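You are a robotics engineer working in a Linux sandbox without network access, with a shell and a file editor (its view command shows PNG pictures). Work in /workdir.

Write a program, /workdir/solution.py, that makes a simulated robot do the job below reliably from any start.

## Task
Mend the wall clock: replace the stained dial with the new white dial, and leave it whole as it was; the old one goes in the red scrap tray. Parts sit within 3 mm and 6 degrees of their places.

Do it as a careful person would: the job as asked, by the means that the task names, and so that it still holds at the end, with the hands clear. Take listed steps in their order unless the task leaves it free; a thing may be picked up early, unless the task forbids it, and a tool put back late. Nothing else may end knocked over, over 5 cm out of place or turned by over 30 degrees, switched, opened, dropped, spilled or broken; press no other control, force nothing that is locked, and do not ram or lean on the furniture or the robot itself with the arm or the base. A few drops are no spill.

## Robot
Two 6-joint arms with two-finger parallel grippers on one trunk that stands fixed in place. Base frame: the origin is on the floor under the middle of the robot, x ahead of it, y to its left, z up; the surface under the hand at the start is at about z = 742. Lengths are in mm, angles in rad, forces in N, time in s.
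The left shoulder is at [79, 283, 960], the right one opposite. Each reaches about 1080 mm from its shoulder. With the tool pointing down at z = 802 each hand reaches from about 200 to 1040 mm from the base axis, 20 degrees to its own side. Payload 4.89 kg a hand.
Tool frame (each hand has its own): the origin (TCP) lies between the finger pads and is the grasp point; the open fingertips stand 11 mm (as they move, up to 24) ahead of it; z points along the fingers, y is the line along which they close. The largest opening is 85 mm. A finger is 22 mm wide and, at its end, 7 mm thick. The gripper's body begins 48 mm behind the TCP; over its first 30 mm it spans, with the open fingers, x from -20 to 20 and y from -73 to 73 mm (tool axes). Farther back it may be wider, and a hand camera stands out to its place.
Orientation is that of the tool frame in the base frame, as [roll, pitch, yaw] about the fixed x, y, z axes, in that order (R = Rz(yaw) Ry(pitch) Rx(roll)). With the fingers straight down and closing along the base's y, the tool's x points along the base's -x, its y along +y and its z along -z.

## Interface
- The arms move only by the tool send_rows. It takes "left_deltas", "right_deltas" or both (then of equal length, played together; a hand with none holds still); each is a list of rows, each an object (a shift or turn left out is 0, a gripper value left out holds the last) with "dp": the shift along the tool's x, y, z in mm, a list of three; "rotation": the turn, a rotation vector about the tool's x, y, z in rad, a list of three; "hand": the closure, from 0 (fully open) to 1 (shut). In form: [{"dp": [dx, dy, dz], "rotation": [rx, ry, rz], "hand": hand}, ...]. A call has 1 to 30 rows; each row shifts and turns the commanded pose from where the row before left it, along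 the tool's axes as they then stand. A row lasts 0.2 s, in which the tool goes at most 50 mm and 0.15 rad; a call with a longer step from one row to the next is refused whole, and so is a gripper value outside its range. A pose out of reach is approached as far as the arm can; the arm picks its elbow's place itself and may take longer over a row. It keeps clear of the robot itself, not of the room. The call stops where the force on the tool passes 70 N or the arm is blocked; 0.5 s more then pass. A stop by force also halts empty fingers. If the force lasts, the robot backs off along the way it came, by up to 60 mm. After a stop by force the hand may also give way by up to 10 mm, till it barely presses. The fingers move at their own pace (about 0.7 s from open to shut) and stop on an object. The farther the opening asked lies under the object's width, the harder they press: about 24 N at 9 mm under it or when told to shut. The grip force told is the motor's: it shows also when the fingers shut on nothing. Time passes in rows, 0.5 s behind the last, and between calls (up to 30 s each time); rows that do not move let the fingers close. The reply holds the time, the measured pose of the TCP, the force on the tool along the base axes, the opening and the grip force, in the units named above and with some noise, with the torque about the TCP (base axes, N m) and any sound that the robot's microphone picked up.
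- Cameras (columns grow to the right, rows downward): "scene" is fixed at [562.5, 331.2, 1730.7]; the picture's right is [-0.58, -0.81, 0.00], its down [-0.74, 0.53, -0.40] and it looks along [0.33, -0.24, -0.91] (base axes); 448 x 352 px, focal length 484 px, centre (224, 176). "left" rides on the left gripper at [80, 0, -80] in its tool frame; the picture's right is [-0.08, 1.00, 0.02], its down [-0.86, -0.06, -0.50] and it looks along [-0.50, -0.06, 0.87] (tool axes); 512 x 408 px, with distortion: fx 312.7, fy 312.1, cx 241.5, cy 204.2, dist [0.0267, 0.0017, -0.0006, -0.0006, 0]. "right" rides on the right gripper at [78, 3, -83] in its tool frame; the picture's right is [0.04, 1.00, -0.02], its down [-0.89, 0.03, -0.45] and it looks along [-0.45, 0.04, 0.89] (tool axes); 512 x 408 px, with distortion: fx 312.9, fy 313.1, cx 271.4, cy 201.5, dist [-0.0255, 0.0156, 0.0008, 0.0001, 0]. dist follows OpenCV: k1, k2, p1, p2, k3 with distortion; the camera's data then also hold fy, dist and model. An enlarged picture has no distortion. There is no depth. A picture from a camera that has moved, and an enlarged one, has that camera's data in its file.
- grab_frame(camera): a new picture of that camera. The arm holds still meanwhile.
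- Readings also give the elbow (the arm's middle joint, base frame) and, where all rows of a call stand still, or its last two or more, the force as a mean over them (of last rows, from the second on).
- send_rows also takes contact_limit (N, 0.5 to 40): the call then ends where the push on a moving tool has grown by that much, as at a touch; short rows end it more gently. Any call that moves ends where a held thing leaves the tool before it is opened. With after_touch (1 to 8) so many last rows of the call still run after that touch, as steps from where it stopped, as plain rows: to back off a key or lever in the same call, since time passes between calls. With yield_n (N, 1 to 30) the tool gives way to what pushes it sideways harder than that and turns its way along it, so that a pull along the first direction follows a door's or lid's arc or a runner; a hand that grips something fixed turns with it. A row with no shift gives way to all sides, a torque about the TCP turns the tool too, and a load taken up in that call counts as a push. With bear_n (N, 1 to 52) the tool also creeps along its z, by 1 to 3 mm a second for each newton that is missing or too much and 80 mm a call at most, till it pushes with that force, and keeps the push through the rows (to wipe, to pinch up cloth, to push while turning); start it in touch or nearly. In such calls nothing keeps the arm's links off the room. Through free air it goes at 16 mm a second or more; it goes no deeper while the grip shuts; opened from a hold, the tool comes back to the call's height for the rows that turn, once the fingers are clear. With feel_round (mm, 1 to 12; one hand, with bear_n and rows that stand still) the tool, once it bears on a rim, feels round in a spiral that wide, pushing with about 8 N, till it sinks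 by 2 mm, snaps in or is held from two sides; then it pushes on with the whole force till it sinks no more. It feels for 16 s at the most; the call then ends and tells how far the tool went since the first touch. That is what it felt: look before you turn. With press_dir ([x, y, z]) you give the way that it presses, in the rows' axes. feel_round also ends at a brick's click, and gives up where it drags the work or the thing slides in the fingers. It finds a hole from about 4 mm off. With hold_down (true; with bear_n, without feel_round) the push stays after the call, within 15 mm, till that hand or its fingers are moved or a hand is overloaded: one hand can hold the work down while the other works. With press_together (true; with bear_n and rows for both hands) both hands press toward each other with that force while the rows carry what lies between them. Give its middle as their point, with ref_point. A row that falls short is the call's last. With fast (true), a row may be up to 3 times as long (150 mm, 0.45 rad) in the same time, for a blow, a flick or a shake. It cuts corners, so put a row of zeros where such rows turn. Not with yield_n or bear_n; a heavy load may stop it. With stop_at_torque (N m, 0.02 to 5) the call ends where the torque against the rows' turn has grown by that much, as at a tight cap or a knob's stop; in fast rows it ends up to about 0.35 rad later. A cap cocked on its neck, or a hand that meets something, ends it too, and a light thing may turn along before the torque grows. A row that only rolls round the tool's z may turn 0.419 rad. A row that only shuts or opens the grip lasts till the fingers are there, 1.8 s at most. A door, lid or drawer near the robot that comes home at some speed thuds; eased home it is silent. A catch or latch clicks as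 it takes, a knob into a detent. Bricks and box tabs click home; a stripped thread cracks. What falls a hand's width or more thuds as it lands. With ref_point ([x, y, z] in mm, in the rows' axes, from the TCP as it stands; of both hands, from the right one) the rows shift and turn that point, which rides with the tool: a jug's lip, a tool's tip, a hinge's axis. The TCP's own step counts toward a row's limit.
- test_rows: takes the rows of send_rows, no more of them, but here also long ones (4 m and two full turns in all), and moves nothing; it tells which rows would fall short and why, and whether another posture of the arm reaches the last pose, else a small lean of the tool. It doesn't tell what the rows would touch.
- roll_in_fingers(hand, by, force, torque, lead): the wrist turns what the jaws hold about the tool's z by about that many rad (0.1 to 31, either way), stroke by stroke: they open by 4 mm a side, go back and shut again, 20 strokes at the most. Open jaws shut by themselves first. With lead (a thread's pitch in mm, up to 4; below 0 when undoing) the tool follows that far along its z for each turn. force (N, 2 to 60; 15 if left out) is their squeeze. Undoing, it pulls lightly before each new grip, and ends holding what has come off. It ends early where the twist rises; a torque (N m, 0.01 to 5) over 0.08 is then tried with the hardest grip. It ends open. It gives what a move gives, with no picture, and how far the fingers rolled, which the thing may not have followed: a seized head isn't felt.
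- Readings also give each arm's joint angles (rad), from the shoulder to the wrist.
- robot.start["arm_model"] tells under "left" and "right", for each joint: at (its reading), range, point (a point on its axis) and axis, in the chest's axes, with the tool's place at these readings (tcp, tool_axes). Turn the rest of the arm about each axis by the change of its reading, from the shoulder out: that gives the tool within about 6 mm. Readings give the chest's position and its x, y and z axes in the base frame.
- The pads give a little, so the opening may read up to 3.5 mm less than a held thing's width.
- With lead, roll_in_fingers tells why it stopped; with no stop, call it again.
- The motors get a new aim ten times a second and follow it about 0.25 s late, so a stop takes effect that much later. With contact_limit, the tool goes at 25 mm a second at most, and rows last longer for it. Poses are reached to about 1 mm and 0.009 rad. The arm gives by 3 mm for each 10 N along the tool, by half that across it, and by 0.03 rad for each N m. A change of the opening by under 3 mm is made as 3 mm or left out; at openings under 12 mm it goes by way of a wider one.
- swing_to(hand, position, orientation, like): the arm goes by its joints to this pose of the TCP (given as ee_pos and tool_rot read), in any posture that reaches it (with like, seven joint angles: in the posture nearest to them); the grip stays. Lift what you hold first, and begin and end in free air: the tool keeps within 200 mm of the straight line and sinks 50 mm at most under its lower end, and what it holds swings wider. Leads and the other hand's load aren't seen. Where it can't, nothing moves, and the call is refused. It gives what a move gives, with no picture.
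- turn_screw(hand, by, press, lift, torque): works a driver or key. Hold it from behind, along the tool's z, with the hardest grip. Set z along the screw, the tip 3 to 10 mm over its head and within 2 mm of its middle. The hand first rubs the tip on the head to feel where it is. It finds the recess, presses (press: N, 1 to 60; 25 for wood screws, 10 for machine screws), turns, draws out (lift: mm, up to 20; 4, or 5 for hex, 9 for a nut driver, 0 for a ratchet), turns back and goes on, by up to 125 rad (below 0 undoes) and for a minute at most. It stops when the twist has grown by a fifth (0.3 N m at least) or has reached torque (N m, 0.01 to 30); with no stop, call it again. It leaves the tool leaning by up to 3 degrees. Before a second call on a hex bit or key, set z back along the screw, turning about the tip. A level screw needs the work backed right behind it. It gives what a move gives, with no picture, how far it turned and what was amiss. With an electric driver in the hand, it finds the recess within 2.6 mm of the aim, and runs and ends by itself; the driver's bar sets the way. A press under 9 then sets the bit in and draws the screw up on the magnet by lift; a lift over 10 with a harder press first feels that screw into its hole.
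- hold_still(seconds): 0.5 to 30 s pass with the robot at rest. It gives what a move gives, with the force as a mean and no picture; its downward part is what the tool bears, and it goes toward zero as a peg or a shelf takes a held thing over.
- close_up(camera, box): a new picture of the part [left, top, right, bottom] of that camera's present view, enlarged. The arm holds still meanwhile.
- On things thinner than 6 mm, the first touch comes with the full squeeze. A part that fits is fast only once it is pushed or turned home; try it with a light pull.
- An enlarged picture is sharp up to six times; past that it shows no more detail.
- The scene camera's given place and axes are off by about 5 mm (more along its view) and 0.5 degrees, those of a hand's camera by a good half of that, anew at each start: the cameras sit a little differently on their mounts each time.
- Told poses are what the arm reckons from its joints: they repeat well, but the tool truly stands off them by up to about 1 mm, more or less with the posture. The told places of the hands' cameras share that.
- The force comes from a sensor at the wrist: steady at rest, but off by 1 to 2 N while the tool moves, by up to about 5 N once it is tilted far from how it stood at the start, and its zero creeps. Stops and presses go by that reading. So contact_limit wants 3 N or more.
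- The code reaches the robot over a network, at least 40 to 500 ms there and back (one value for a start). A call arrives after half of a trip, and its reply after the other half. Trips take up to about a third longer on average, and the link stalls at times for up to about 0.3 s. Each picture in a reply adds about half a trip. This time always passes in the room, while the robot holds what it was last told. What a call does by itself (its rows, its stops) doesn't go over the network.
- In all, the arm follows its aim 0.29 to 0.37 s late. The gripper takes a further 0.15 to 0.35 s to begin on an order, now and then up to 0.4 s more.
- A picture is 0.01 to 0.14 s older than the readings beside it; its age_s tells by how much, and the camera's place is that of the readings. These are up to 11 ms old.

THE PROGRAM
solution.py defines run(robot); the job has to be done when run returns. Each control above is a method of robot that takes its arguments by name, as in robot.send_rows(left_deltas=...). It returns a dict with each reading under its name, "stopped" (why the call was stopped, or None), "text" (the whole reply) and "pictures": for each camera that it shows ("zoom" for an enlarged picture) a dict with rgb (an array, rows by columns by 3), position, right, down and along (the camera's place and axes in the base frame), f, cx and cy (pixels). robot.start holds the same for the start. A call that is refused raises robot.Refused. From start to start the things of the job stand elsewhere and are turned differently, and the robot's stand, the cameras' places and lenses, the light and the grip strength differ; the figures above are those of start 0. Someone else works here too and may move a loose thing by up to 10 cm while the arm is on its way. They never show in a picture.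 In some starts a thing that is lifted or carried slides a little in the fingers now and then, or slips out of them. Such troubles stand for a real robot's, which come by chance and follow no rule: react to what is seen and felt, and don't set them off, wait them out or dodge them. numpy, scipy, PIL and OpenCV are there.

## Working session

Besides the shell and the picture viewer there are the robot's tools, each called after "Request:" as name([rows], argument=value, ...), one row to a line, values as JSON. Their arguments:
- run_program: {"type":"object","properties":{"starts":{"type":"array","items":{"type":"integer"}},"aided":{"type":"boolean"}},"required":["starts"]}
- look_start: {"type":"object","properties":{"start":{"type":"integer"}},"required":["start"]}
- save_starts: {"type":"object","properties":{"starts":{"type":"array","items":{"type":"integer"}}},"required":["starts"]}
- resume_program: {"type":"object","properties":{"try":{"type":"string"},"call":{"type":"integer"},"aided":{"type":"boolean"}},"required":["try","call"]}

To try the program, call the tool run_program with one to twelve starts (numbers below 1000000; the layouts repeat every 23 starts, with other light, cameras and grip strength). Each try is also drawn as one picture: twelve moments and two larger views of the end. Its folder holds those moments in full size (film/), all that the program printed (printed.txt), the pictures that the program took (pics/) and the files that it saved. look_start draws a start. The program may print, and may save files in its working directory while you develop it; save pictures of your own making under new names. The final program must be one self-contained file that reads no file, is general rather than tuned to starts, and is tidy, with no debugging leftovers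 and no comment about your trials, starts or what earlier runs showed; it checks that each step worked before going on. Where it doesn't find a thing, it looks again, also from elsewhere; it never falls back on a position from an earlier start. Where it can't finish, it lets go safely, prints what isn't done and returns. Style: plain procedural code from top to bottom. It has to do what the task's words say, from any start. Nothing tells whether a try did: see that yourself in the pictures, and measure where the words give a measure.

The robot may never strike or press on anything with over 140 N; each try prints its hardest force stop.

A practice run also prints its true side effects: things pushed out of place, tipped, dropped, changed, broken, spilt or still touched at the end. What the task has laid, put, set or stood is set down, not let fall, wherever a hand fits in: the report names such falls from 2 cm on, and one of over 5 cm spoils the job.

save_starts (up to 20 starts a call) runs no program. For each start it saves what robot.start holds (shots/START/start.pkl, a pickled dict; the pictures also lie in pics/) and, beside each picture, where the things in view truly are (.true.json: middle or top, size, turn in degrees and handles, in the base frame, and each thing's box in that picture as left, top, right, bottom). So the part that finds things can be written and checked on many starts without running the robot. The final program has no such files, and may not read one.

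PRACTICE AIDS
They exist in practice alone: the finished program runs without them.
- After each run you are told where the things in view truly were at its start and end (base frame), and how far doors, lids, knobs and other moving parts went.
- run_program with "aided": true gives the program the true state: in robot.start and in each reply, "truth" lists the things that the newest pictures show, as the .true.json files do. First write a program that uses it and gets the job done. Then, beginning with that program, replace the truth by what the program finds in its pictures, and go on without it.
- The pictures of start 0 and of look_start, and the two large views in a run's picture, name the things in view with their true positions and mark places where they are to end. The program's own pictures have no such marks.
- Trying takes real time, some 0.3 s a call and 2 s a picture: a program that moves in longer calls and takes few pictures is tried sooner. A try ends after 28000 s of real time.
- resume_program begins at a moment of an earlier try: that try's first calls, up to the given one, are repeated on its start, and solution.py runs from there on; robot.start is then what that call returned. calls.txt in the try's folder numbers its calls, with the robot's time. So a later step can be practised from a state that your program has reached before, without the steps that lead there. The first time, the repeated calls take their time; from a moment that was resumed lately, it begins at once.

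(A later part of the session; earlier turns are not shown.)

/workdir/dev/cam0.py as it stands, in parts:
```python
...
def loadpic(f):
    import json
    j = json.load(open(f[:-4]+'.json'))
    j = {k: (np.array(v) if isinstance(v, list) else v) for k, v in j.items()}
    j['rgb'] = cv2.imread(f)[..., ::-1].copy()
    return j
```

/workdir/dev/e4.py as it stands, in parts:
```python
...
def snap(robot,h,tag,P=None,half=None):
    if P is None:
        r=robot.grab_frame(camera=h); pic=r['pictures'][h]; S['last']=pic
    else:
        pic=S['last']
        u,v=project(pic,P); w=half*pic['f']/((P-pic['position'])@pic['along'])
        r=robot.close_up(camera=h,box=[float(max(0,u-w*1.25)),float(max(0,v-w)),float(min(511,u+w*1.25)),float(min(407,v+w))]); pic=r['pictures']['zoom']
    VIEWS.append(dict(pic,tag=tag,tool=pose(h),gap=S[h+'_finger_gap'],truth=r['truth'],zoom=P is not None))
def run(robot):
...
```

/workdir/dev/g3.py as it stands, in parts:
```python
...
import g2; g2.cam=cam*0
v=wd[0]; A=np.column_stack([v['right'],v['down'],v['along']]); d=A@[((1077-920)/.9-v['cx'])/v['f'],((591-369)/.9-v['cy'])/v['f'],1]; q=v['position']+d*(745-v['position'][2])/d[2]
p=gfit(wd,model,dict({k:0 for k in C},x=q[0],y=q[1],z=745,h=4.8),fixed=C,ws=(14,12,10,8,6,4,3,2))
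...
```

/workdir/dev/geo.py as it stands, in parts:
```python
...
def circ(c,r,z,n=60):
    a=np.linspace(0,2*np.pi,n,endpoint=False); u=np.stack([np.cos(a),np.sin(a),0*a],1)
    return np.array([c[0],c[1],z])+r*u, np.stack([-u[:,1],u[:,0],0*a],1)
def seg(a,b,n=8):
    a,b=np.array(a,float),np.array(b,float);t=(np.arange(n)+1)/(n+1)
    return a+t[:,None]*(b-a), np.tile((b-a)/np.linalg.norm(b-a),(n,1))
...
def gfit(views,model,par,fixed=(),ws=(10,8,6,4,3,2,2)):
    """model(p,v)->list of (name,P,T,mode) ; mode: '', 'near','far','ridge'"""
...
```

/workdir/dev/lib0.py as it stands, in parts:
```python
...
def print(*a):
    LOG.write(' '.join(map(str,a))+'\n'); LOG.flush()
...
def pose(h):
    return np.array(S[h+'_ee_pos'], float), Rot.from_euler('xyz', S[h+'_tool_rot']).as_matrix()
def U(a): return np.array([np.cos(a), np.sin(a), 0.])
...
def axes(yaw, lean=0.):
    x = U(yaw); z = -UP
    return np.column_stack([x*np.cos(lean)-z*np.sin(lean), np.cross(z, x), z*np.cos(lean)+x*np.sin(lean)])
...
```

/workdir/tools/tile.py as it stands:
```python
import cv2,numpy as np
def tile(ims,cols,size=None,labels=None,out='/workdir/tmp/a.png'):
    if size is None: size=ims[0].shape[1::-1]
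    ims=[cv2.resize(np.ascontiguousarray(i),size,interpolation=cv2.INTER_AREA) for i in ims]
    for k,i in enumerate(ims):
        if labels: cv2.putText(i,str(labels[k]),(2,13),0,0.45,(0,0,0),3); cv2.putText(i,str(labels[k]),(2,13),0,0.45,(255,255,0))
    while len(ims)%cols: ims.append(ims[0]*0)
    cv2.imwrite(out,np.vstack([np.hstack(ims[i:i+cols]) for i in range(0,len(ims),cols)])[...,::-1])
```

View /workdir/tmp/a.png

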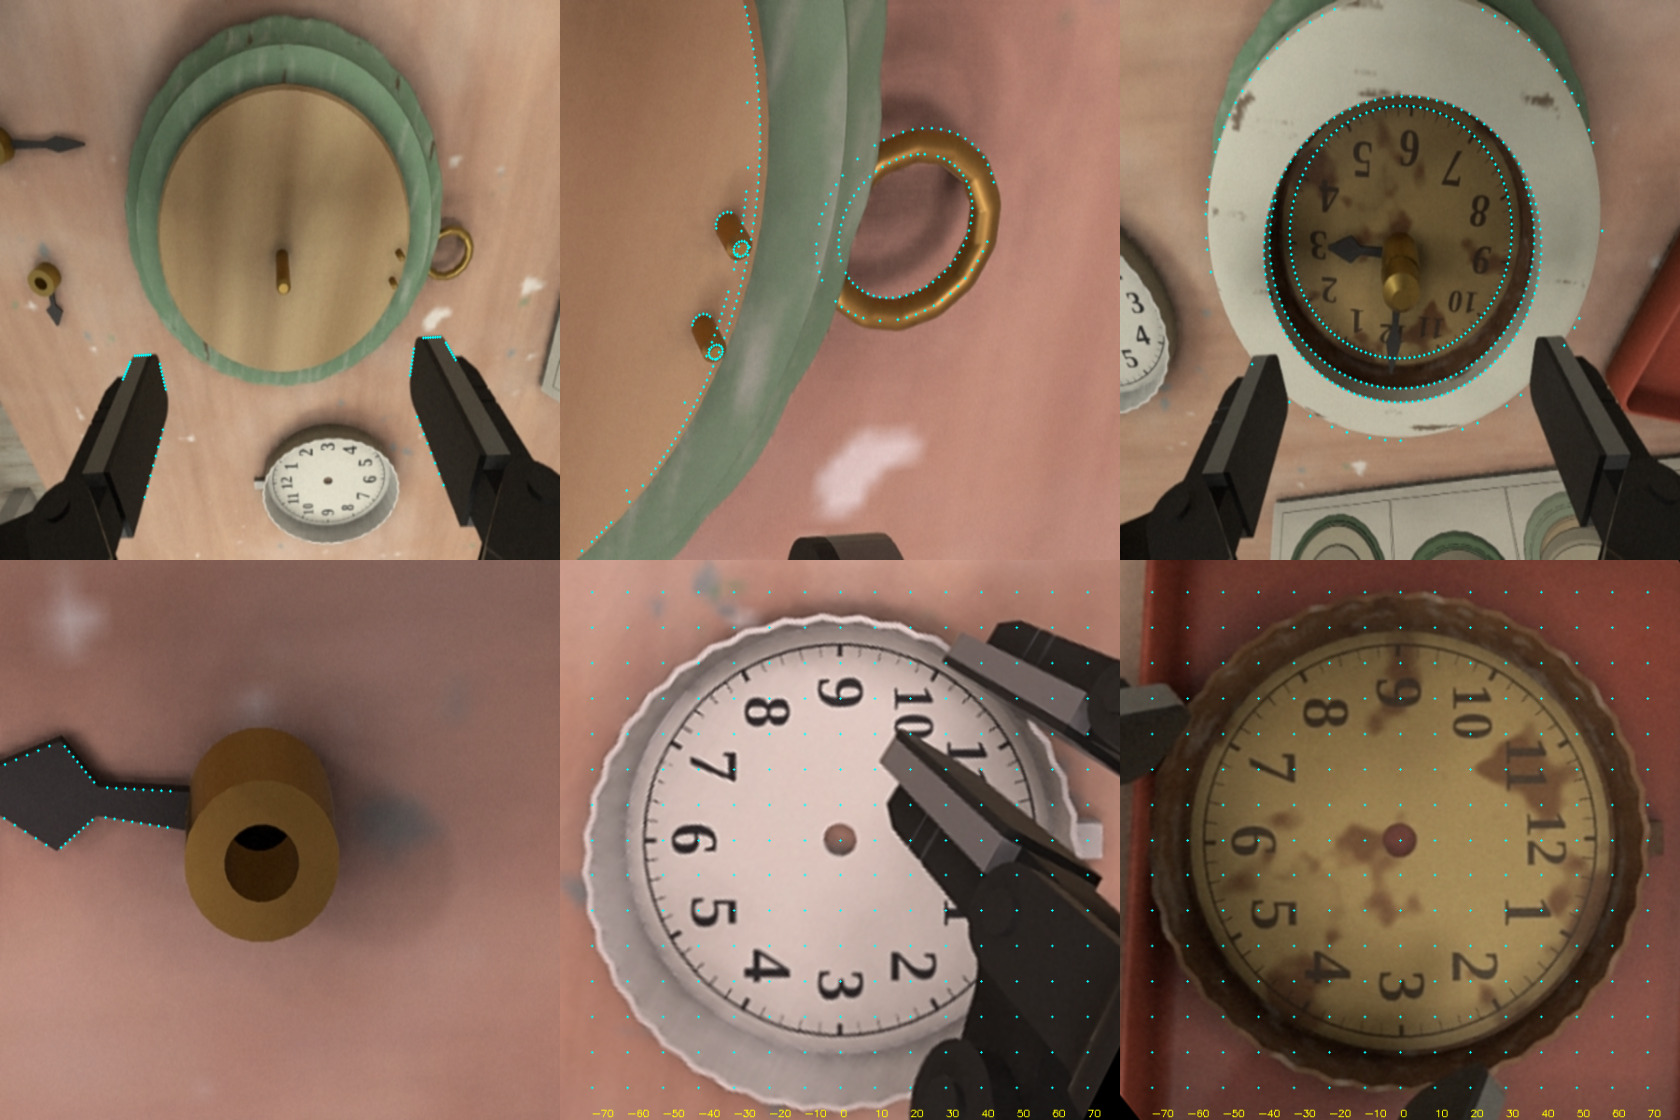

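```bash
cd /workdir; cat > dev/g4.py <<'E'
from g2 import *
B=[loadpic(f'runs/003_start0/pics/{k}_left.png') for k in('002','007','010','013')]
def model(p,v):
    c=p['x'],p['y']
    return [('out',*circ(c,p['R']*s,p['z'],120),''),('in',*circ(c,p['r']*s,p['z'],120),''),('inlow',*circ(c,p['r2']*s,p['z']-p['t']*s,120),'far'),('low',*circ(c,87*s,p['z']-p['H']*s,120),'near'),('ring',*circ(c,p['rr']*s,p['rz'],120),'ridge')]
p=gfit(B,model,dict(C,x=854.4,y=43.8,z=802.5,R=82.5,r=60.7,r2=60.7,t=8,H=32,rr=55.1,rz=779),fixed=C,ws=(5,4,3,2,2))
def model(p,v):
    o,R=v['tool']; L=[]; W=lambda *q:o+R@np.array(q)
    for sg in(1,-1):
        y0=sg*p['yi']+p['dy']; y1=sg*p['yo']+p['dy']; k=sg*p['k']
        L+=[('tip',*seg(W(11,y0,p['tz']+k),W(11,y1,p['tz']+k)),''),('outer',*seg(W(11,y1,6),W(11,y1,-2)),''),('end',*seg(W(6,y0,p['ez']),W(-6,y0,p['ez'])),''),('back',*seg(W(p['xb'],y0+p['m'],5),W(p['xb'],y0+p['m2'],-20)),'')]
    return L
p=gfit([v for v in V if not v['zoom'] and v['gap']>80],model,dict(C,yi=42.6,yo=49.1,dy=0,tz=7.5,ez=11,k=0,xb=-11,m=0,m2=0),fixed=list(C)+['yi'],ws=(6,4,3,2))
p=gfit([v for v in V if not v['zoom'] and v['gap']>80],model,dict(C,yi=42.6,yo=49.1,dy=0,tz=7.55,ez=11,k=0,xb=-11,m=0,m2=0),fixed=['yi','k','m','m2','dy','tz','c3','c2'],ws=(6,4,3,2))
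E
python3 dev/g4.py
cat > src/10_base.py <<'E'
"""Mend the wall clock: take it apart, scrap the stained dial, fit the white one, rebuild it at 3:00.

Every part is found by matching a model of its edges to the pictures: where it lies, again while it
is held, and once more after it is let go. Poses are 4 x 4 matrices; lengths are mm, angles rad.
"""
from types import SimpleNamespace

import cv2
import numpy as np
from scipy import ndimage
from scipy.spatial.transform import Rotation

UP = np.array([0.0, 0.0, 1.0])
HANDS = ("left", "right")
BENCH_ABOUT = 742.0


# ---------------------------------------------------------------- poses

def heading(angle):
    return np.stack([np.cos(angle), np.sin(angle), np.zeros_like(angle, float)], -1)


def wrap(angle):
    return (angle + np.pi) % (2 * np.pi) - np.pi


def unit(vectors):
    return vectors / np.maximum(np.linalg.norm(vectors, axis=-1, keepdims=True), 1e-9)


def frame(position=(0, 0, 0), turn=(0, 0, 0)):
    """Pose(s) from position(s) and rotation vector(s)."""
    position, turn = np.broadcast_arrays(np.asarray(position, float), np.asarray(turn, float))
    pose = np.zeros(position.shape[:-1] + (4, 4))
    pose[..., :3, :3] = Rotation.from_rotvec(turn.reshape(-1, 3).copy()).as_matrix().reshape(turn.shape + (3,))
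    pose[..., :3, 3] = position
    pose[..., 3, 3] = 1
    return pose


def level(position, yaw=0.0):
    return frame(position, np.multiply.outer(yaw, UP))


def inverse(pose):
    return np.linalg.inv(pose)


def apply(pose, points):
    return points @ np.swapaxes(pose[..., :3, :3], -1, -2) + pose[..., None, :3, 3]


def raised(pose, height):
    return frame(np.multiply.outer(height, UP)) @ pose


def place_of(pose):
    return pose[..., :3, 3].copy()


def yaw_of(pose):
    return np.arctan2(pose[..., 1, 0], pose[..., 0, 0])


def tilt_of(pose):
    return np.arccos(np.clip(pose[..., 2, 2], -1, 1))


def turn_of(pose):
    return Rotation.from_matrix(pose[..., :3, :3]).as_rotvec()


def apart(a, b):
    """Level distance between poses."""
    return np.linalg.norm(a[..., :2, 3] - b[..., :2, 3], axis=-1)


def grid(*axes):
    return np.stack(np.meshgrid(*axes, indexing="ij"), -1).reshape(-1, len(axes)).astype(float)


E
cat > src/20_shapes.py <<'E'
# ---------------------------------------------------------------- shapes
# In units of a clock 200 across, which the measured scale turns into mm. A part's origin is the
# middle of its underside; its x points to 12 o'clock or along its pointer.
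# An edge row is (point, tangent, printed); a tube is (inner radius, outer radius, bottom, top).

def circle(radius, z, count, printed=0, middle=(0, 0), span=np.pi):
    angles = (np.arange(count) + 0.5) / count * 2 * span - span
    return np.c_[radius * heading(angles) + [*middle, z], heading(angles + np.pi / 2), np.full(count, printed)]


def line(start, end, count, printed=0):
    start, end = np.array(start, float), np.array(end, float)
    points = start + np.outer((np.arange(count) + 1) / (count + 1), end - start)
    return np.c_[points, np.tile([*unit(end - start), printed], (count, 1))]


def mirrored(edges):
    return np.vstack([edges, edges * [1, -1, 1, 1, -1, 1, 1]])


def make_shape(edges, tubes=(), walls=()):
    """Walls (radius, bottom, top) are cylinders whose outlines count as edges."""
    return SimpleNamespace(edges=np.vstack(edges), tubes=np.array(tubes, float).reshape(-1, 4),
                           walls=np.array(walls, float).reshape(-1, 3))


def hand_shape(*corners):
    pointer = [mirrored(line((*a, 2.2), (*b, 2.2), int((b[0] - a[0]) / 2) + 3)) for a, b in zip(corners, corners[1:])]
    hub = [circle(radius, z, count) for radius, count in ((9, 44), (4.3, 22)) for z in (0, 10)]
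    return make_shape(hub + pointer, [(4.3, 9, 0, 10)], [(9, 0, 10)])


def tray_shape(length, width, height):
    x, y = length / 2, width / 2
    return make_shape([mirrored(line((-x + 8, y, height), (x - 8, y, height), 40)),
                       line((x, -y + 8, height), (x, y - 8, height), 40),
                       line((-x, -y + 8, height), (-x, y - 8, height), 40)])


DIAL = make_shape([circle(55.1, 3, 120, printed=1), circle(4.7, 3, 16), circle(64.3, 16, 40)]
                  + [line(50.5 * way + 3 * UP, 54.5 * way + 3 * UP, 3, printed=1)
                     for way in heading(np.arange(12) * np.pi / 6)],
                  [(4.7, 61, 0, 3), (59.5, 63, 3, 9), (62, 64.3, 9, 16)])
SHAPES = {
    "case": make_shape([circle(75.3, 32, 100), circle(75.5, 26, 100), circle(91, 26, 60),
                        circle(2.5, 63, 20), circle(4, 61.5, 24), circle(4, 32, 16),
                        mirrored(circle(1.5, 39, 6, middle=(70.4, 7.8))),
                        circle(15.8, 11.6, 20, middle=(112.4, 0), span=2.2),
                        circle(11.8, 11.6, 16, middle=(112.4, 0), span=2.2)],
                       [(0, 98, 0, 14), (0, 91, 14, 26), (0, 75.3, 26, 32), (0, 4, 32, 61.5)], [(4, 34, 61.5)]),
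    "bezel": make_shape([circle(82.5, 32, 100), circle(60.7, 32, 100), circle(60.7, 23.7, 80), circle(87, 0, 80)],
                        [(60.7, 82.5, 23.7, 32), (77, 84, 12, 23.7), (77, 85.5, 0, 12)]),
    "stained dial": DIAL,
    "white dial": DIAL,
    "hour hand": hand_shape((10, 2.15), (19.8, 1.65), (24.5, 6.25), (36.2, 0.5)),
    "minute hand": hand_shape((10, 2.2), (28.8, 1.65), (36.1, 4.1), (54.1, 0.5)),
    "cap": make_shape([circle(8, 11, 44), circle(4, 15, 26), circle(8, 0, 44), circle(4.3, 0, 22)],
                      [(0, 8, 0, 11), (0, 6, 11, 13), (0, 4, 13, 15)], [(8, 0, 11)]),
}
# The outline of the wide-open fingers, in mm in the tool frame.
FINGERS = make_shape([mirrored(line(a, b, 10)) for a, b in (
    ((11, 42.6, 7.55), (11, 49.1, 7.55)), ((11, 49.1, 6), (11, 49.1, -2)),
    ((6, 42.6, 11), (-6, 42.6, 11)), ((-11, 42.6, 5), (-11, 42.6, -20)))])
# Where each part sits on the case, with the hands at 3:00.
SEATS = {"stained dial": level(32 * UP), "white dial": level(32 * UP), "hour hand": level(35 * UP, -np.pi / 2),
         "minute hand": level(45 * UP), "cap": level(55.7 * UP), "bezel": level(26 * UP)}
# The room that a thing takes, as upright cylinders (x, radius, height).
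BULK = {"case": [(0, 100, 16), (0, 91, 32), (112, 16, 14), (0, 4, 63)], "bezel": [(0, 87, 32)],
        "stained dial": [(0, 65, 16), (69, 6, 4)], "white dial": [(0, 65, 16), (69, 6, 4)],
        "hour hand": [(0, 9, 10), (16, 6, 3), (29, 7, 3)], "cap": [(0, 8, 15)],
        "minute hand": [(0, 9, 10), (18, 6, 3), (34, 6, 3), (49, 6, 3)]}
DIALS = ("stained dial", "white dial")
POINTERS = ("hour hand", "minute hand")
SMALL = POINTERS + ("cap",)
TRAY_RIM, TRAY_FLOOR, TRAY_WALL = 25.0, 4.0, 3.0


def outline(shape, eye):
    """The edges of a shape that can be seen from a point in its own frame."""
    edges = [shape.edges]
    for radius, bottom, top in shape.walls:
        spread = np.arccos(min(1.0, radius / max(np.hypot(*eye[:2]), 1e-6)))
        if np.hypot(*eye[:2]) > 0.25 * abs(eye[2]):
            for side in radius * heading(np.arctan2(eye[1], eye[0]) + np.array([spread, -spread])):
                edges.append(line(side + bottom * UP, side + top * UP, int((top - bottom) / 2)))
    edges = np.vstack(edges)
    return edges[~shaded(shape.tubes + [0.25, -0.25, 0.25, -0.25], edges[:, :3], eye)]


def shaded(tubes, points, eye):
    """Which points have one of the tubes between them and the eye."""
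    ray = eye - points
    rise = np.where(np.abs(ray[:, 2:]) < 1e-6, 1e-6, ray[:, 2:])
    low, high = np.sort(np.clip([(tubes[:, k] - points[:, 2:]) / rise for k in (2, 3)], 0, 1), axis=0)
    a, b, c = ((u[:, :2] * v[:, :2]).sum(1)[:, None] for u, v in ((ray, ray), (ray, points), (points, points)))
    first, nearest, last = (a * t * t + 2 * b * t + c for t in (low, np.clip(-b / (a + 1e-9), low, high), high))
    return ((high > low) & (nearest < tubes[:, 1] ** 2) & (np.maximum(first, last) > tubes[:, 0] ** 2)).any(1)


def clock_shape(w, seen=None):
    """The case with all that is on it; with `seen`, only that part's edges, in its own frame."""
    edges, tubes, walls = [], [], []
    for name in ["case"] + w.stack:
        shape, pose = SHAPES[name], inverse(w.pose[seen or "case"]) @ w.pose[name]
        pose[:3, 3] /= w.scale
        tubes.append(shape.tubes + [0, 0, pose[2, 3], pose[2, 3]])
        if seen in (None, name):
            edges.append(np.c_[apply(pose, shape.edges[:, :3]), shape.edges[:, 3:6] @ pose[:3, :3].T, shape.edges[:, 6]])
            walls.append(shape.walls + [0, pose[2, 3], pose[2, 3]])
    return make_shape(edges, np.vstack(tubes), np.vstack(walls))


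def seat_of(w, name):
    return w.pose["case"] @ level(place_of(SEATS[name]) * w.scale, yaw_of(SEATS[name]))


def tip_length(gap):
    """How far the fingertips stand ahead of the TCP at this opening."""
    return np.sqrt(57.15 ** 2 - (gap / 2 - 5.7) ** 2) - 33.2


E
cat > src/30_vision.py <<'E'
# ---------------------------------------------------------------- pictures

def tool_pose(w, hand):
    return frame(w.now[hand + "_ee_pos"], Rotation.from_euler("xyz", w.now[hand + "_tool_rot"]).as_rotvec())


def pixels(view, points):
    """Picture coordinates of points given in the camera's frame."""
    depth = np.maximum(points[..., 2], 1.0)
    x, y = points[..., 0] / depth, points[..., 1] / depth
    if view.dist is not None:
        k1, k2, p1, p2, k3 = (float(k) for k in view.dist)
        r2 = np.minimum(x * x + y * y, 2.0)
        k = 1 + r2 * (k1 + r2 * (k2 + r2 * k3))
        x, y = x * k + 2 * p1 * x * y + p2 * (r2 + 2 * x * x), y * k + 2 * p2 * x * y + p1 * (r2 + 2 * y * y)
    return np.stack([view.cx - 0.5 + view.fx * x, view.cy - 0.5 + view.fy * y], -1)


def sample(image, at):
    at = np.clip(at, -1e4, 1e4).astype(np.float32)
    return cv2.remap(image, at[..., 0], at[..., 1], cv2.INTER_LINEAR)


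def make_view(w, camera, picture):
    """A picture with its camera's corrected pose and a mask of what the fingers leave clear."""
    told = frame(picture["position"])
    told[:3, :3] = np.column_stack([picture["right"], picture["down"], picture["along"]])
    rgb = np.asarray(picture["rgb"], np.float32)
    view = SimpleNamespace(rgb=rgb, told=told, pose=told @ w.tweak[camera], dist=picture.get("dist"), fields={},
                           fx=picture["f"], fy=picture.get("fy", picture["f"]), cx=picture["cx"], cy=picture["cy"],
                           clear=np.pad(np.ones(np.subtract(rgb.shape[:2], 6), np.float32), 3))
    if camera in HANDS:
        view.tool = tool_pose(w, camera)
        half, tip = w.now[camera + "_finger_gap"] / 2, tip_length(w.now[camera + "_finger_gap"])
        blocks = (grid((-11, 11.5), (half - 0.5, half + 7.5), (tip - 1.5, tip - 40)),
                  np.vstack([grid((-8, 9), (half + 6, half + 13), (tip - 5,)),
                             grid((-10, 11), (half + 6, half + 16), (tip - 45,))]),
                  np.vstack([grid((-19, 19), (half + 4, half + 32), (tip - 42,)), grid((-19, 19), (8, 70), (-62,))]))
        for block in blocks:
            for side in (1, -1):
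                corners = pixels(view, apply(inverse(view.pose) @ view.tool, block * [1, side, 1]))
                cv2.fillConvexPoly(view.clear, cv2.convexHull(np.round(corners).astype(np.int32)), 0)
    return view


def look(w, camera):
    w.last_view[camera] = make_view(w, camera, w.robot.grab_frame(camera=camera)["pictures"][camera])
    return w.last_view[camera]


def look_closely(w, camera, points):
    """An enlarged picture of these points; the camera has not moved since its last plain picture."""
    view = w.last_view[camera]
    size = np.array(view.rgb.shape[1::-1])
    at = np.clip(pixels(view, apply(inverse(view.pose), points)), 0, size)
    half = size / 2 * np.clip(((np.ptp(at, axis=0) + 30) / size).max(), 0.2, 0.95)
    middle = np.clip((at.min(0) + at.max(0)) / 2, half, size - half)
    reply = w.robot.close_up(camera=camera, box=[int(v) for v in (*(middle - half), *(middle + half))])
    return make_view(w, camera, reply["pictures"]["zoom"])


def to_camera(w, view, pose):
    return inverse(view.pose) @ pose @ np.diag([w.scale, w.scale, w.scale, 1])


def with_mask(view, clear):
    return SimpleNamespace(**{**vars(view), "clear": clear})


def behind(w, view, name):
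    """The view less what a part in front hides."""
    rows, columns = view.clear.shape
    at = grid(np.arange(2, rows, 4), np.arange(2, columns, 4))
    far = 600 * np.c_[(at[:, 1] - view.cx) / view.fx, (at[:, 0] - view.cy) / view.fy, np.ones(len(at))]
    back = inverse(to_camera(w, view, w.pose[name]))
    hidden = shaded(SHAPES[name].tubes + [-2, 2, -1, 1], apply(back, far), place_of(back))
    hidden = cv2.resize(hidden.reshape(-1, len(range(2, columns, 4))).astype(np.float32), (columns, rows))
    return with_mask(view, view.clear * (hidden < 0.1))


def flatten(view, points):
    """The colours at a 2-D array of points, and which of them are in clear view."""
    at = pixels(view, apply(inverse(view.pose), points))
    return sample(view.rgb, at), sample(view.clear, at) > 0.99


# ---------------------------------------------------------------- matching shapes to pictures

def edge_field(view, blur):
    """The edge direction (as a doubled angle) at each pixel, of length 1 where the edge is distinct."""
    blur = 2 ** (round(2 * np.log2(max(blur, 0.7))) / 2)
    if blur not in view.fields:
        smooth = cv2.GaussianBlur(view.rgb, (0, 0), max(0.6, 0.5 * blur))
        gy, gx = np.gradient(smooth, axis=(0, 1))
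        tensor = np.dstack([(gx * gx - gy * gy).sum(2), (2 * gx * gy).sum(2), (gx * gx + gy * gy).sum(2)])
        tensor = cv2.GaussianBlur(tensor, (0, 0), 0.8 * blur)
        view.fields[blur] = tensor[..., :2] / (tensor[..., 2:] + np.float32(6 / max(1, blur) ** 1.5))
    return view.fields[blur]


def agreement(view, shape, poses, blur, share=0.35):
    """How well (up to 1) the picture's edges run along the shape's, for poses in the camera's frame.

    Less than `share` of the outline in view lowers the mark."""
    marks = np.zeros(len(poses))
    field = edge_field(view, blur) * view.clear[..., None]
    eyes = -np.einsum("kij,ki->kj", poses[:, :3, :3], poses[:, :3, 3]) / (poses[:, :3, 0] ** 2).sum(1)[:, None]
    _, group = np.unique(np.round(unit(eyes) * 5) @ [1, 16, 256], return_inverse=True)
    for members in np.split(np.argsort(group, kind="stable"), np.cumsum(np.bincount(group))[:-1]):
        edges = outline(shape, eyes[members[0]]).astype(np.float32)
        edges = edges[::1 + (len(edges) // 100 if len(poses) > 50 else 0)]
        for chunk in np.array_split(members, 1 + len(members) // 2000):
            pose = poses[chunk].astype(np.float32)
            points, tangents = apply(pose, edges[:, :3]), edges[:, 3:6] @ np.swapaxes(pose[:, :3, :3], 1, 2)
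            at = pixels(view, points)
            dx, dy = (tangents[..., k] * points[..., 2] - points[..., k] * tangents[..., 2] for k in (0, 1))
            found = sample(field, at)
            along = (found[..., 0] * (dy * dy - dx * dx) - found[..., 1] * 2 * dx * dy) / (dx * dx + dy * dy + 1e-9)
            marks[chunk] = along.sum(1) / np.maximum(sample(view.clear, at).sum(1), share * len(edges))
    return marks


def nearest_edges(view, shape, pose, reach):
    """For the shape's visible points: the points, the picture's edges beside them, and their normals."""
    edges = outline(shape, place_of(inverse(pose)))
    at = pixels(view, apply(pose, edges[:, :3]))
    along = unit(pixels(view, apply(pose, edges[:, :3] + 0.01 * edges[:, 3:6])) - at)
    across = along[:, ::-1] * [1, -1]
    steps = np.arange(-round(2 * reach) - 4, round(2 * reach) + 5) / 2
    smooth = cv2.GaussianBlur(view.rgb, (0, 0), 0.7)
    profile = sum(sample(smooth, (at + k * along)[:, None] + steps[:, None] * across[:, None]) for k in (-1.5, 0, 1.5)) / 3
    grey = profile.sum(2)
    strength = np.where(edges[:, 6:] > 0, grey[:, 6:] + grey[:, :-6] - 2 * grey[:, 3:-3],
                        np.linalg.norm(profile[:, 4:-2] - profile[:, 2:-4], axis=2))
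    before, here, after, steps = strength[:, :-2], strength[:, 1:-1], strength[:, 2:], steps[4:-4]
    merit = ((here > before) & (here >= after) & (here > 2.5)) * np.sqrt(np.abs(here)) * np.exp(-1.5 * (steps / reach) ** 2)
    best = np.arange(len(edges)), merit.argmax(1)
    offset = steps[best[1]] + 0.25 * (before - after)[best] / np.minimum((before + after - 2 * here)[best], -1e-6)
    found = at + offset[:, None] * across
    good = (merit[best] > 0) & (sample(view.clear, np.stack([at, found])).min(0) > 0.99)
    return edges[good, :3], found[good], across[good]


def fit(sights, poses_at, spread, reach=1.5):
    """Least squares: the numbers x, each within about `spread` of 0, that lay shapes on the pictures' edges.

    sights are pairs (view, shape); poses_at(x) gives each shape's pose in its camera's frame."""
    spread = np.asarray(spread, float)
    x = np.zeros(len(spread))
    for shrink in (1, 0.8, 0.6, 0.4, 0.3, 0.2):
        poses = poses_at(x * spread)
        reaches = [1.5 + shrink * reach * view.fx / np.linalg.norm(place_of(pose)) for (view, _), pose in zip(sights, poses)]
        pairs = [nearest_edges(*sight, pose, r) for sight, pose, r in zip(sights, poses, reaches)]
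        tolerance = np.concatenate([np.full(len(pair[0]), r / 2.5) for pair, r in zip(pairs, reaches)])

        def misses(values):
            return np.concatenate([((pixels(view, apply(pose, points)) - found) * across).sum(1) for
                                   (view, _), pose, (points, found, across) in zip(sights, poses_at(values * spread), pairs)])

        miss = misses(x)
        slope = np.stack([(misses(x + 1e-3 * e) - miss) / 1e-3 for e in np.eye(len(x))], 1)
        step = np.zeros(len(x))
        for _ in range(8):
            weight = 1 / (1 + ((miss + slope @ step) / tolerance) ** 2) ** 2
            step = -np.linalg.solve(slope.T @ (slope * weight[:, None]) + np.eye(len(x)), slope.T @ (weight * miss) + x)
        x += step
    return x * spread


def refine(w, views, shape, pose, spread, pivot=None):
    """The nearby pose that fits best; `spread` holds shifts and turns along and about the pivot's axes."""
    pivot = pose if pivot is None else pivot

    def moved(x):
        return pivot @ frame(x[:3], x[3:]) @ inverse(pivot) @ pose

    return moved(fit([(view, shape) for view in views], lambda x: [to_camera(w, view, moved(x)) for view in views], spread))


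def mark_of(w, view, shape, pose):
    seen = to_camera(w, view, pose)
    return agreement(view, shape, seen[None], 0.3 * view.fx / np.linalg.norm(place_of(seen)))[0]


def search(w, view, shape, seeds, spacing, spread, pivot=None, tries=4):
    """The best-fitting pose and its mark, starting from seed poses that lie about `spacing` apart."""
    seen = to_camera(w, view, seeds)
    blur = spacing * view.fx / np.median(np.linalg.norm(place_of(seen), axis=1))
    marks = agreement(view, shape, seen, 0.6 * blur)
    jitter = np.random.default_rng(0).normal(size=(4, 300, 6)) * spread
    jitter[:, 0] = 0
    results = []
    for _ in range(tries):
        pose = seeds[marks.argmax()]
        alike = np.linalg.norm(seeds[:, :3, :3] - pose[:3, :3], axis=(1, 2)) < 0.5
        marks[alike & (np.linalg.norm(place_of(seeds) - place_of(pose), axis=1) < 3 * spacing)] = -1
        for shrink, moves in zip((0.7, 0.5, 0.3, 0.15), jitter):
            about = pose if pivot is None else pivot
            near = about @ frame(shrink * moves[:, :3], shrink * moves[:, 3:]) @ inverse(about) @ pose
            pose = near[agreement(view, shape, to_camera(w, view, near), 0.7 * shrink * blur).argmax()]
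        pose = refine(w, [view], shape, pose, spread, pivot)
        results.append((pose, mark_of(w, view, shape, pose)))
        if marks.max() < 0:
            break
    return max(results, key=lambda result: result[1])


def scatter(pose, reach, spacing, turns=(0,), heights=(0,)):
    """Copies of a pose, shifted over a level disc and turned about the upright."""
    steps = np.arange(-(reach // spacing), reach // spacing + 1) * spacing
    moves = grid(steps, steps, heights, turns)
    moves = moves[np.hypot(moves[:, 0], moves[:, 1]) <= reach]
    return level(place_of(pose) + moves[:, :3], moves[:, 3]) @ frame(-place_of(pose)) @ pose


def read_noon(w, view, pose):
    """A dial's pose turned so that its x points to the printed 12, and how well the numerals match."""
    face = np.zeros((440, 440), np.uint8)
    for hour in range(1, 13):
        (width, _), _ = cv2.getTextSize(str(hour), cv2.FONT_HERSHEY_TRIPLEX, 2.1, 4)
        x, y = 220 + 166 * np.sin(hour * np.pi / 6), 220 - 166 * np.cos(hour * np.pi / 6)
        cv2.putText(face, str(hour), (int(x - width / 2 + 2), int(y + 22)), cv2.FONT_HERSHEY_TRIPLEX, 2.1, 255, 4)
    ring = np.arange(30, 51, 0.5)[:, None, None] * heading(np.radians(np.arange(360)))
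    drawn = sample(face.astype(np.float32), 220 - 4 * ring[..., 1::-1])
    colours, clear = flatten(view, apply(pose, (ring + 3 * UP) * w.scale))
    ink, clear = -np.log(colours.sum(2) + 10), clear.astype(np.float32)
    ink, drawn = ((cv2.GaussianBlur(image * mask, (0, 0), 1.5) / (cv2.GaussianBlur(mask, (0, 0), 1.5) + 1e-6)
                   - cv2.GaussianBlur(image * mask, (0, 0), 6) / (cv2.GaussianBlur(mask, (0, 0), 6) + 1e-6)) * mask
                  for image, mask in ((ink, clear), (drawn, np.ones_like(clear))))
    turned = [np.roll(drawn, degrees, 1) * clear for degrees in range(360)]
    match = np.array([(ink * each).sum() / (np.linalg.norm(ink) * np.linalg.norm(each) + 1e-6) for each in turned])
    return pose @ level((0, 0, 0), np.radians(match.argmax())), match.max()


def finger_sight(view):
    return with_mask(view, np.ones_like(view.clear)), FINGERS


def align_to_fingers(w, hand, views):
    """Correct where a hand's camera sits from where its pictures show the open fingers."""
    mount = inverse(views[0].told) @ views[0].tool
    shifts = frame(grid(*[np.arange(-9, 9.1, 0.75)] * 3))
    sights = [finger_sight(view) for view in views]
    rough = shifts[sum(agreement(*sight, inverse(shifts) @ mount, 1.0) for sight in sights).argmax()]
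    x = fit(sights, lambda x: [inverse(view.told @ rough @ frame(x[:3], x[3:])) @ view.tool for view in views],
            [3, 3, 3, 0.01, 0.01, 0.01], reach=1.0)
    w.tweak[hand] = rough @ frame(x[:3], x[3:])
    w.mount[hand] = inverse(mount) @ w.tweak[hand]
    for view in views:
        view.pose = view.told @ w.tweak[hand]


E
cat > dev/off.py <<'E'
import sys,glob,pickle,json,time; sys.path[:0]=['/workdir/tools']
from tile import tile
for f in sorted(glob.glob('/workdir/src/*.py')): exec(compile(open(f).read(),f,'exec'))
np.set_printoptions(precision=2,suppress=True,linewidth=200)
def shot(s):
    st=pickle.load(open(f'/workdir/shots/{s}/start.pkl','rb')); T={}
    for f in glob.glob(f'/workdir/shots/{s}/pics/*.true.json'):
        for t in json.load(open(f))['things']: T[t['name']]=t
    w=SimpleNamespace(now=st,tweak={c:np.eye(4) for c in('scene','left','right')},mount={},scale=1.0,pose={},stack=[],last_view={},bench=742.,held={})
    return w,{c:make_view(w,c,st['pictures'][c]) for c in('scene','left','right')},T
def draw(w,view,items,k=2):
    im=cv2.resize((view.rgb*(0.6+0.4*view.clear[...,None])+(1-view.clear[...,None])*[0,0,50]).astype(np.uint8),None,fx=k,fy=k)
    for shape,pose in items:
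        M=to_camera(w,view,pose); e=outline(shape,place_of(inverse(M)))
        for u in np.clip(pixels(view,apply(M,e[:,:3])),-999,9999): cv2.circle(im,tuple(np.round((u*k+(k-1)/2)*16).astype(int).tolist()),26,(0,255,255),-1,cv2.LINE_AA,4)
    return im
E
cat > dev/t1.py <<'E'
from off import *
ims=[]
for s in range(12):
    w,V,T=shot(s); t=time.time()
    for h in HANDS: align_to_fingers(w,h,[V[h]])
    out=[np.r_[place_of(w.tweak[h]),turn_of(w.tweak[h])*1000].round(1) for h in HANDS]
    w.stack=['stained dial','bezel']; w.pose['case']=level([820,100,742.])
    for n in w.stack: w.pose[n]=seat_of(w,n)
    v=V['scene']; sh=clock_shape(w)
    p,m=search(w,v,sh,scatter(w.pose['case'],500,6,heights=(-50,0,50)),6,[4,4,25,0,0,0.2])
    d,md=search(w,v,DIAL,scatter(w.pose['case'],600,5,heights=(-50,0,50)),5,[4,4,25,0,0,0],tries=6)
    print(s,*out,f'{m:.2f}',place_of(p).round()-T['cream bezel']['centre'],f'{md:.2f}',place_of(d).round()-T['white dial']['centre'],f'{time.time()-t:.1f}s')
    if s<3: ims+=[draw(w,v,[(sh,p),(DIAL,d)]),draw(w,V['left'],[(FINGERS,V['left'].tool)])]
tile(ims,3,(560,440))
E
python3 dev/t1.py
```

```text
x=854.45 y=43.82 z=802.04 R=83.30 r=60.75 r2=60.80 t=8.29 H=28.09(0.3) rr=55.10 rz=779.07
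  med|r| out:0.68 in:0.15 inlow:0.10 low:0.21 ring:0.14
yo=49.13 dy=-0.04 tz=7.48 ez=10.88 k=0.30 xb=-10.85 m=0.10 m2=-0.03
  med|r| tip:0.61 outer:0.47 end:0.45 back:0.45
c0=1.25(0.1) c1=-1.14 c4=8.43(1.1) c5=0.64(0.3) yo=49.14 ez=10.90 xb=-10.80
  med|r| tip:0.56 outer:0.47 end:0.50 back:0.44
0 [ 2.2 -1.   2.4  2.   1.9  3. ] [ 0.6 -2.9  5.3  1.2 -1.  -0.1] 0.63 [-15.  26.  24.] 0.51 [10.  6. -2.] 1.1s
1 [-0.1 -1.   6.2  2.2  2.8  3.9] [-3.1 -2.8 -0.6  4.5 -4.3 -2.3] 0.67 [-17.  23.  12.] 0.49 [ -12. -318.   38.] 1.0s
2 [ 3.4  4.3 -2.   0.7  0.9  1. ] [ 0.4 -0.5  2.2  1.8  0.2  5.3] 0.71 [  1.   7. -56.] 0.53 [ 46. 238.  67.] 1.0s
3 [ 1.3 -1.1  7.3  4.9 -0.7 -2.3] [-1.3  3.2  2.1  1.6  0.1  2.5] 0.66 [ -4.  -2. -60.] 0.53 [  3. 244.  -5.] 1.0s
4 [ 0.4  2.8  2.6  3.  -1.6 -9.4] [ 0.6  3.7  4.2  0.6 -3.1 12.1] 0.62 [-17.  -4.  29.] 0.42 [-73. 279.  74.] 1.1s
5 [1.8 4.3 4.8 1.  1.5 2.7] [-0.5  1.3  4.3  0.8 -1.  -0.2] 0.74 [ 10.  -1. -89.] 0.52 [-214.  177.   31.] 1.1s
6 [ 2.1  3.8 -0.8  4.4 -2.6 -2.4] [-0.2 -2.3  4.2  1.5 -2.4 -0.6] 0.67 [  2.  -5. -57.] 0.52 [-37. 263.  57.] 1.1s
7 [ 0.  -1.9  1.   4.1  2.6  4.6] [-2.2  1.3 -2.3  1.5  2.8 -1.9] 0.71 [-8.  3. 38.] 0.47 [384. 374.   6.] 1.0s
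8 [-1.5  3.4  4.3  1.4  2.9 -0.7] [-0.6 -1.5  2.8  0.8 -4.2  1. ] 0.65 [-22.  16.  22.] 0.48 [-94. 285.  80.] 1.0s
9 [ 1.4  0.2 -1.3  2.5 -3.2 -5.1] [-1.2  1.4  2.3  1.6  0.8  5. ] 0.71 [ 10.   5. -36.] 0.43 [364. 480. -75.] 1.1s
10 [-0.4  0.3  7.1  0.8 -0.5  0.6] [ 4.6  0.6 -1.5  1.5 -3.2 -1.2] 0.69 [ 10.  -3. -71.] 0.51 [-251.  175.   45.] 1.1s
11 [ 1.2 -0.5  1.1  0.8 -0.9  2.8] [ 1.1 -0.4  4.   3.7 -2.7 -2.9] 0.75 [-16.  -9. -40.] 0.51 [ -5. -23. -62.] 1.0s
```

```bash
cd /workdir; cat > dev/g4.py <<'E'
from g2 import *
B=[loadpic(f'runs/003_start0/pics/{k}_left.png') for k in('002','007','010','013')]
def model(p,v):
    c=p['x'],p['y']
    return [('out',*circ(c,p['R']*s,742.2+p['zo']*s,120),''),('in',*circ(c,p['r']*s,742.2+p['z']*s,120),''),('inlow',*circ(c,p['r2']*s,742.2+p['t']*s,120),'far'),('low',*circ(c,p['R2']*s,742.2+26*s,120),'near'),('ring',*circ(c,p['rr']*s,742.2+p['rz']*s,120),'ridge')]
for R,zo in((87,52),(83,57),(80,60)):
  p=gfit(B,model,dict(C,x=854.4,y=43.8,z=57.5,zo=zo,R=R,r=60.7,r2=60.7,t=49,R2=87,rr=55.1,rz=35),fixed=C,ws=(8,6,5,4,3,2,2))
# per-view finger offsets
def model(p,v):
    o,R=v['tool']; L=[]; W=lambda *q:o+R@(np.array(q)+[p['dx'],p['dy'],0])
    for sg in(1,-1):
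        y0=sg*p['yi']; y1=sg*(p['yi']+6.5)
        L+=[('tip',*seg(W(11,y0,7.5),W(11,y1,7.5)),''),('outer',*seg(W(11,y1,6),W(11,y1,-2)),''),('end',*seg(W(6,y0,10.9),W(-6,y0,10.9)),''),('back',*seg(W(-11,y0,5),W(-11,y0,-20)),'')]
    return L
for i in(0,2,5,8,11,16,28):
    v=V[i]; o,R=v['tool']; A=np.column_stack([v['right'],v['down'],v['along']]); print(i,R.T@(v['position']-o),Rot.from_matrix(R.T@A).as_rotvec()*1000,end=' ')
    gfit([v],model,dict(C,dx=0,dy=0,yi=42.6),fixed=C,ws=(4,3,2))
E
python3 dev/g4.py
```

```text
x=854.45 y=43.81 z=57.22 zo=55.17 R=84.94 r=60.75 r2=60.80 t=48.91 R2=86.48 rr=55.10 rz=35.25
  med|r| out:0.20 in:0.15 inlow:0.09 low:0.12 ring:0.15
x=854.44 y=43.82 z=57.24 zo=55.23 R=84.90 r=60.74 r2=60.80 t=48.93 R2=86.48 rr=55.09 rz=35.27
  med|r| out:0.21 in:0.15 inlow:0.09 low:0.11 ring:0.14
x=854.45 y=43.82 z=57.23 zo=58.78 R=80.78 r=60.74 r2=60.79 t=48.93 R2=86.48 rr=55.10 rz=35.26
  med|r| out:0.63 in:0.14 inlow:0.09 low:0.12 ring:0.15
0 [ 81.18  -1.1  -81.32] [-381.56 -449.63 1603.92] dx=-0.22 dy=-0.24 yi=42.89
  med|r| tip:0.48 outer:0.08 end:0.16 back:0.05
2 [ 81.1   -1.03 -81.  ] [-383.27 -447.49 1604.02] dx=0.07 dy=0.10 yi=42.70
  med|r| tip:0.33 outer:0.12 end:0.07 back:0.10
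5 [ 81.17  -0.99 -81.24] [-381.91 -444.99 1603.47] dx=0.36 dy=0.30 yi=42.68
  med|r| tip:0.48 outer:0.08 end:0.12 back:0.08
8 [ 81.21  -1.16 -81.03] [-383.24 -448.35 1605.28] dx=0.14 dy=-0.19 yi=42.71
  med|r| tip:0.22 outer:0.12 end:0.05 back:0.14
11 [ 80.95  -0.66 -80.94] [-380.07 -451.91 1603.28] dx=-0.34 dy=0.02 yi=42.82
  med|r| tip:0.62 outer:0.10 end:0.42 back:0.08
16 [ 81.3   -1.06 -81.2 ] [-383.06 -450.36 1604.22] dx=-0.12 dy=-0.17 yi=42.85
  med|r| tip:0.28 outer:0.09 end:0.12 back:0.07
28 [ 80.95  -0.92 -81.26] [-381.98 -448.43 1604.73] dx=-0.25 dy=-0.02 yi=42.79
  med|r| tip:0.31 outer:0.08 end:0.07 back:0.11
```

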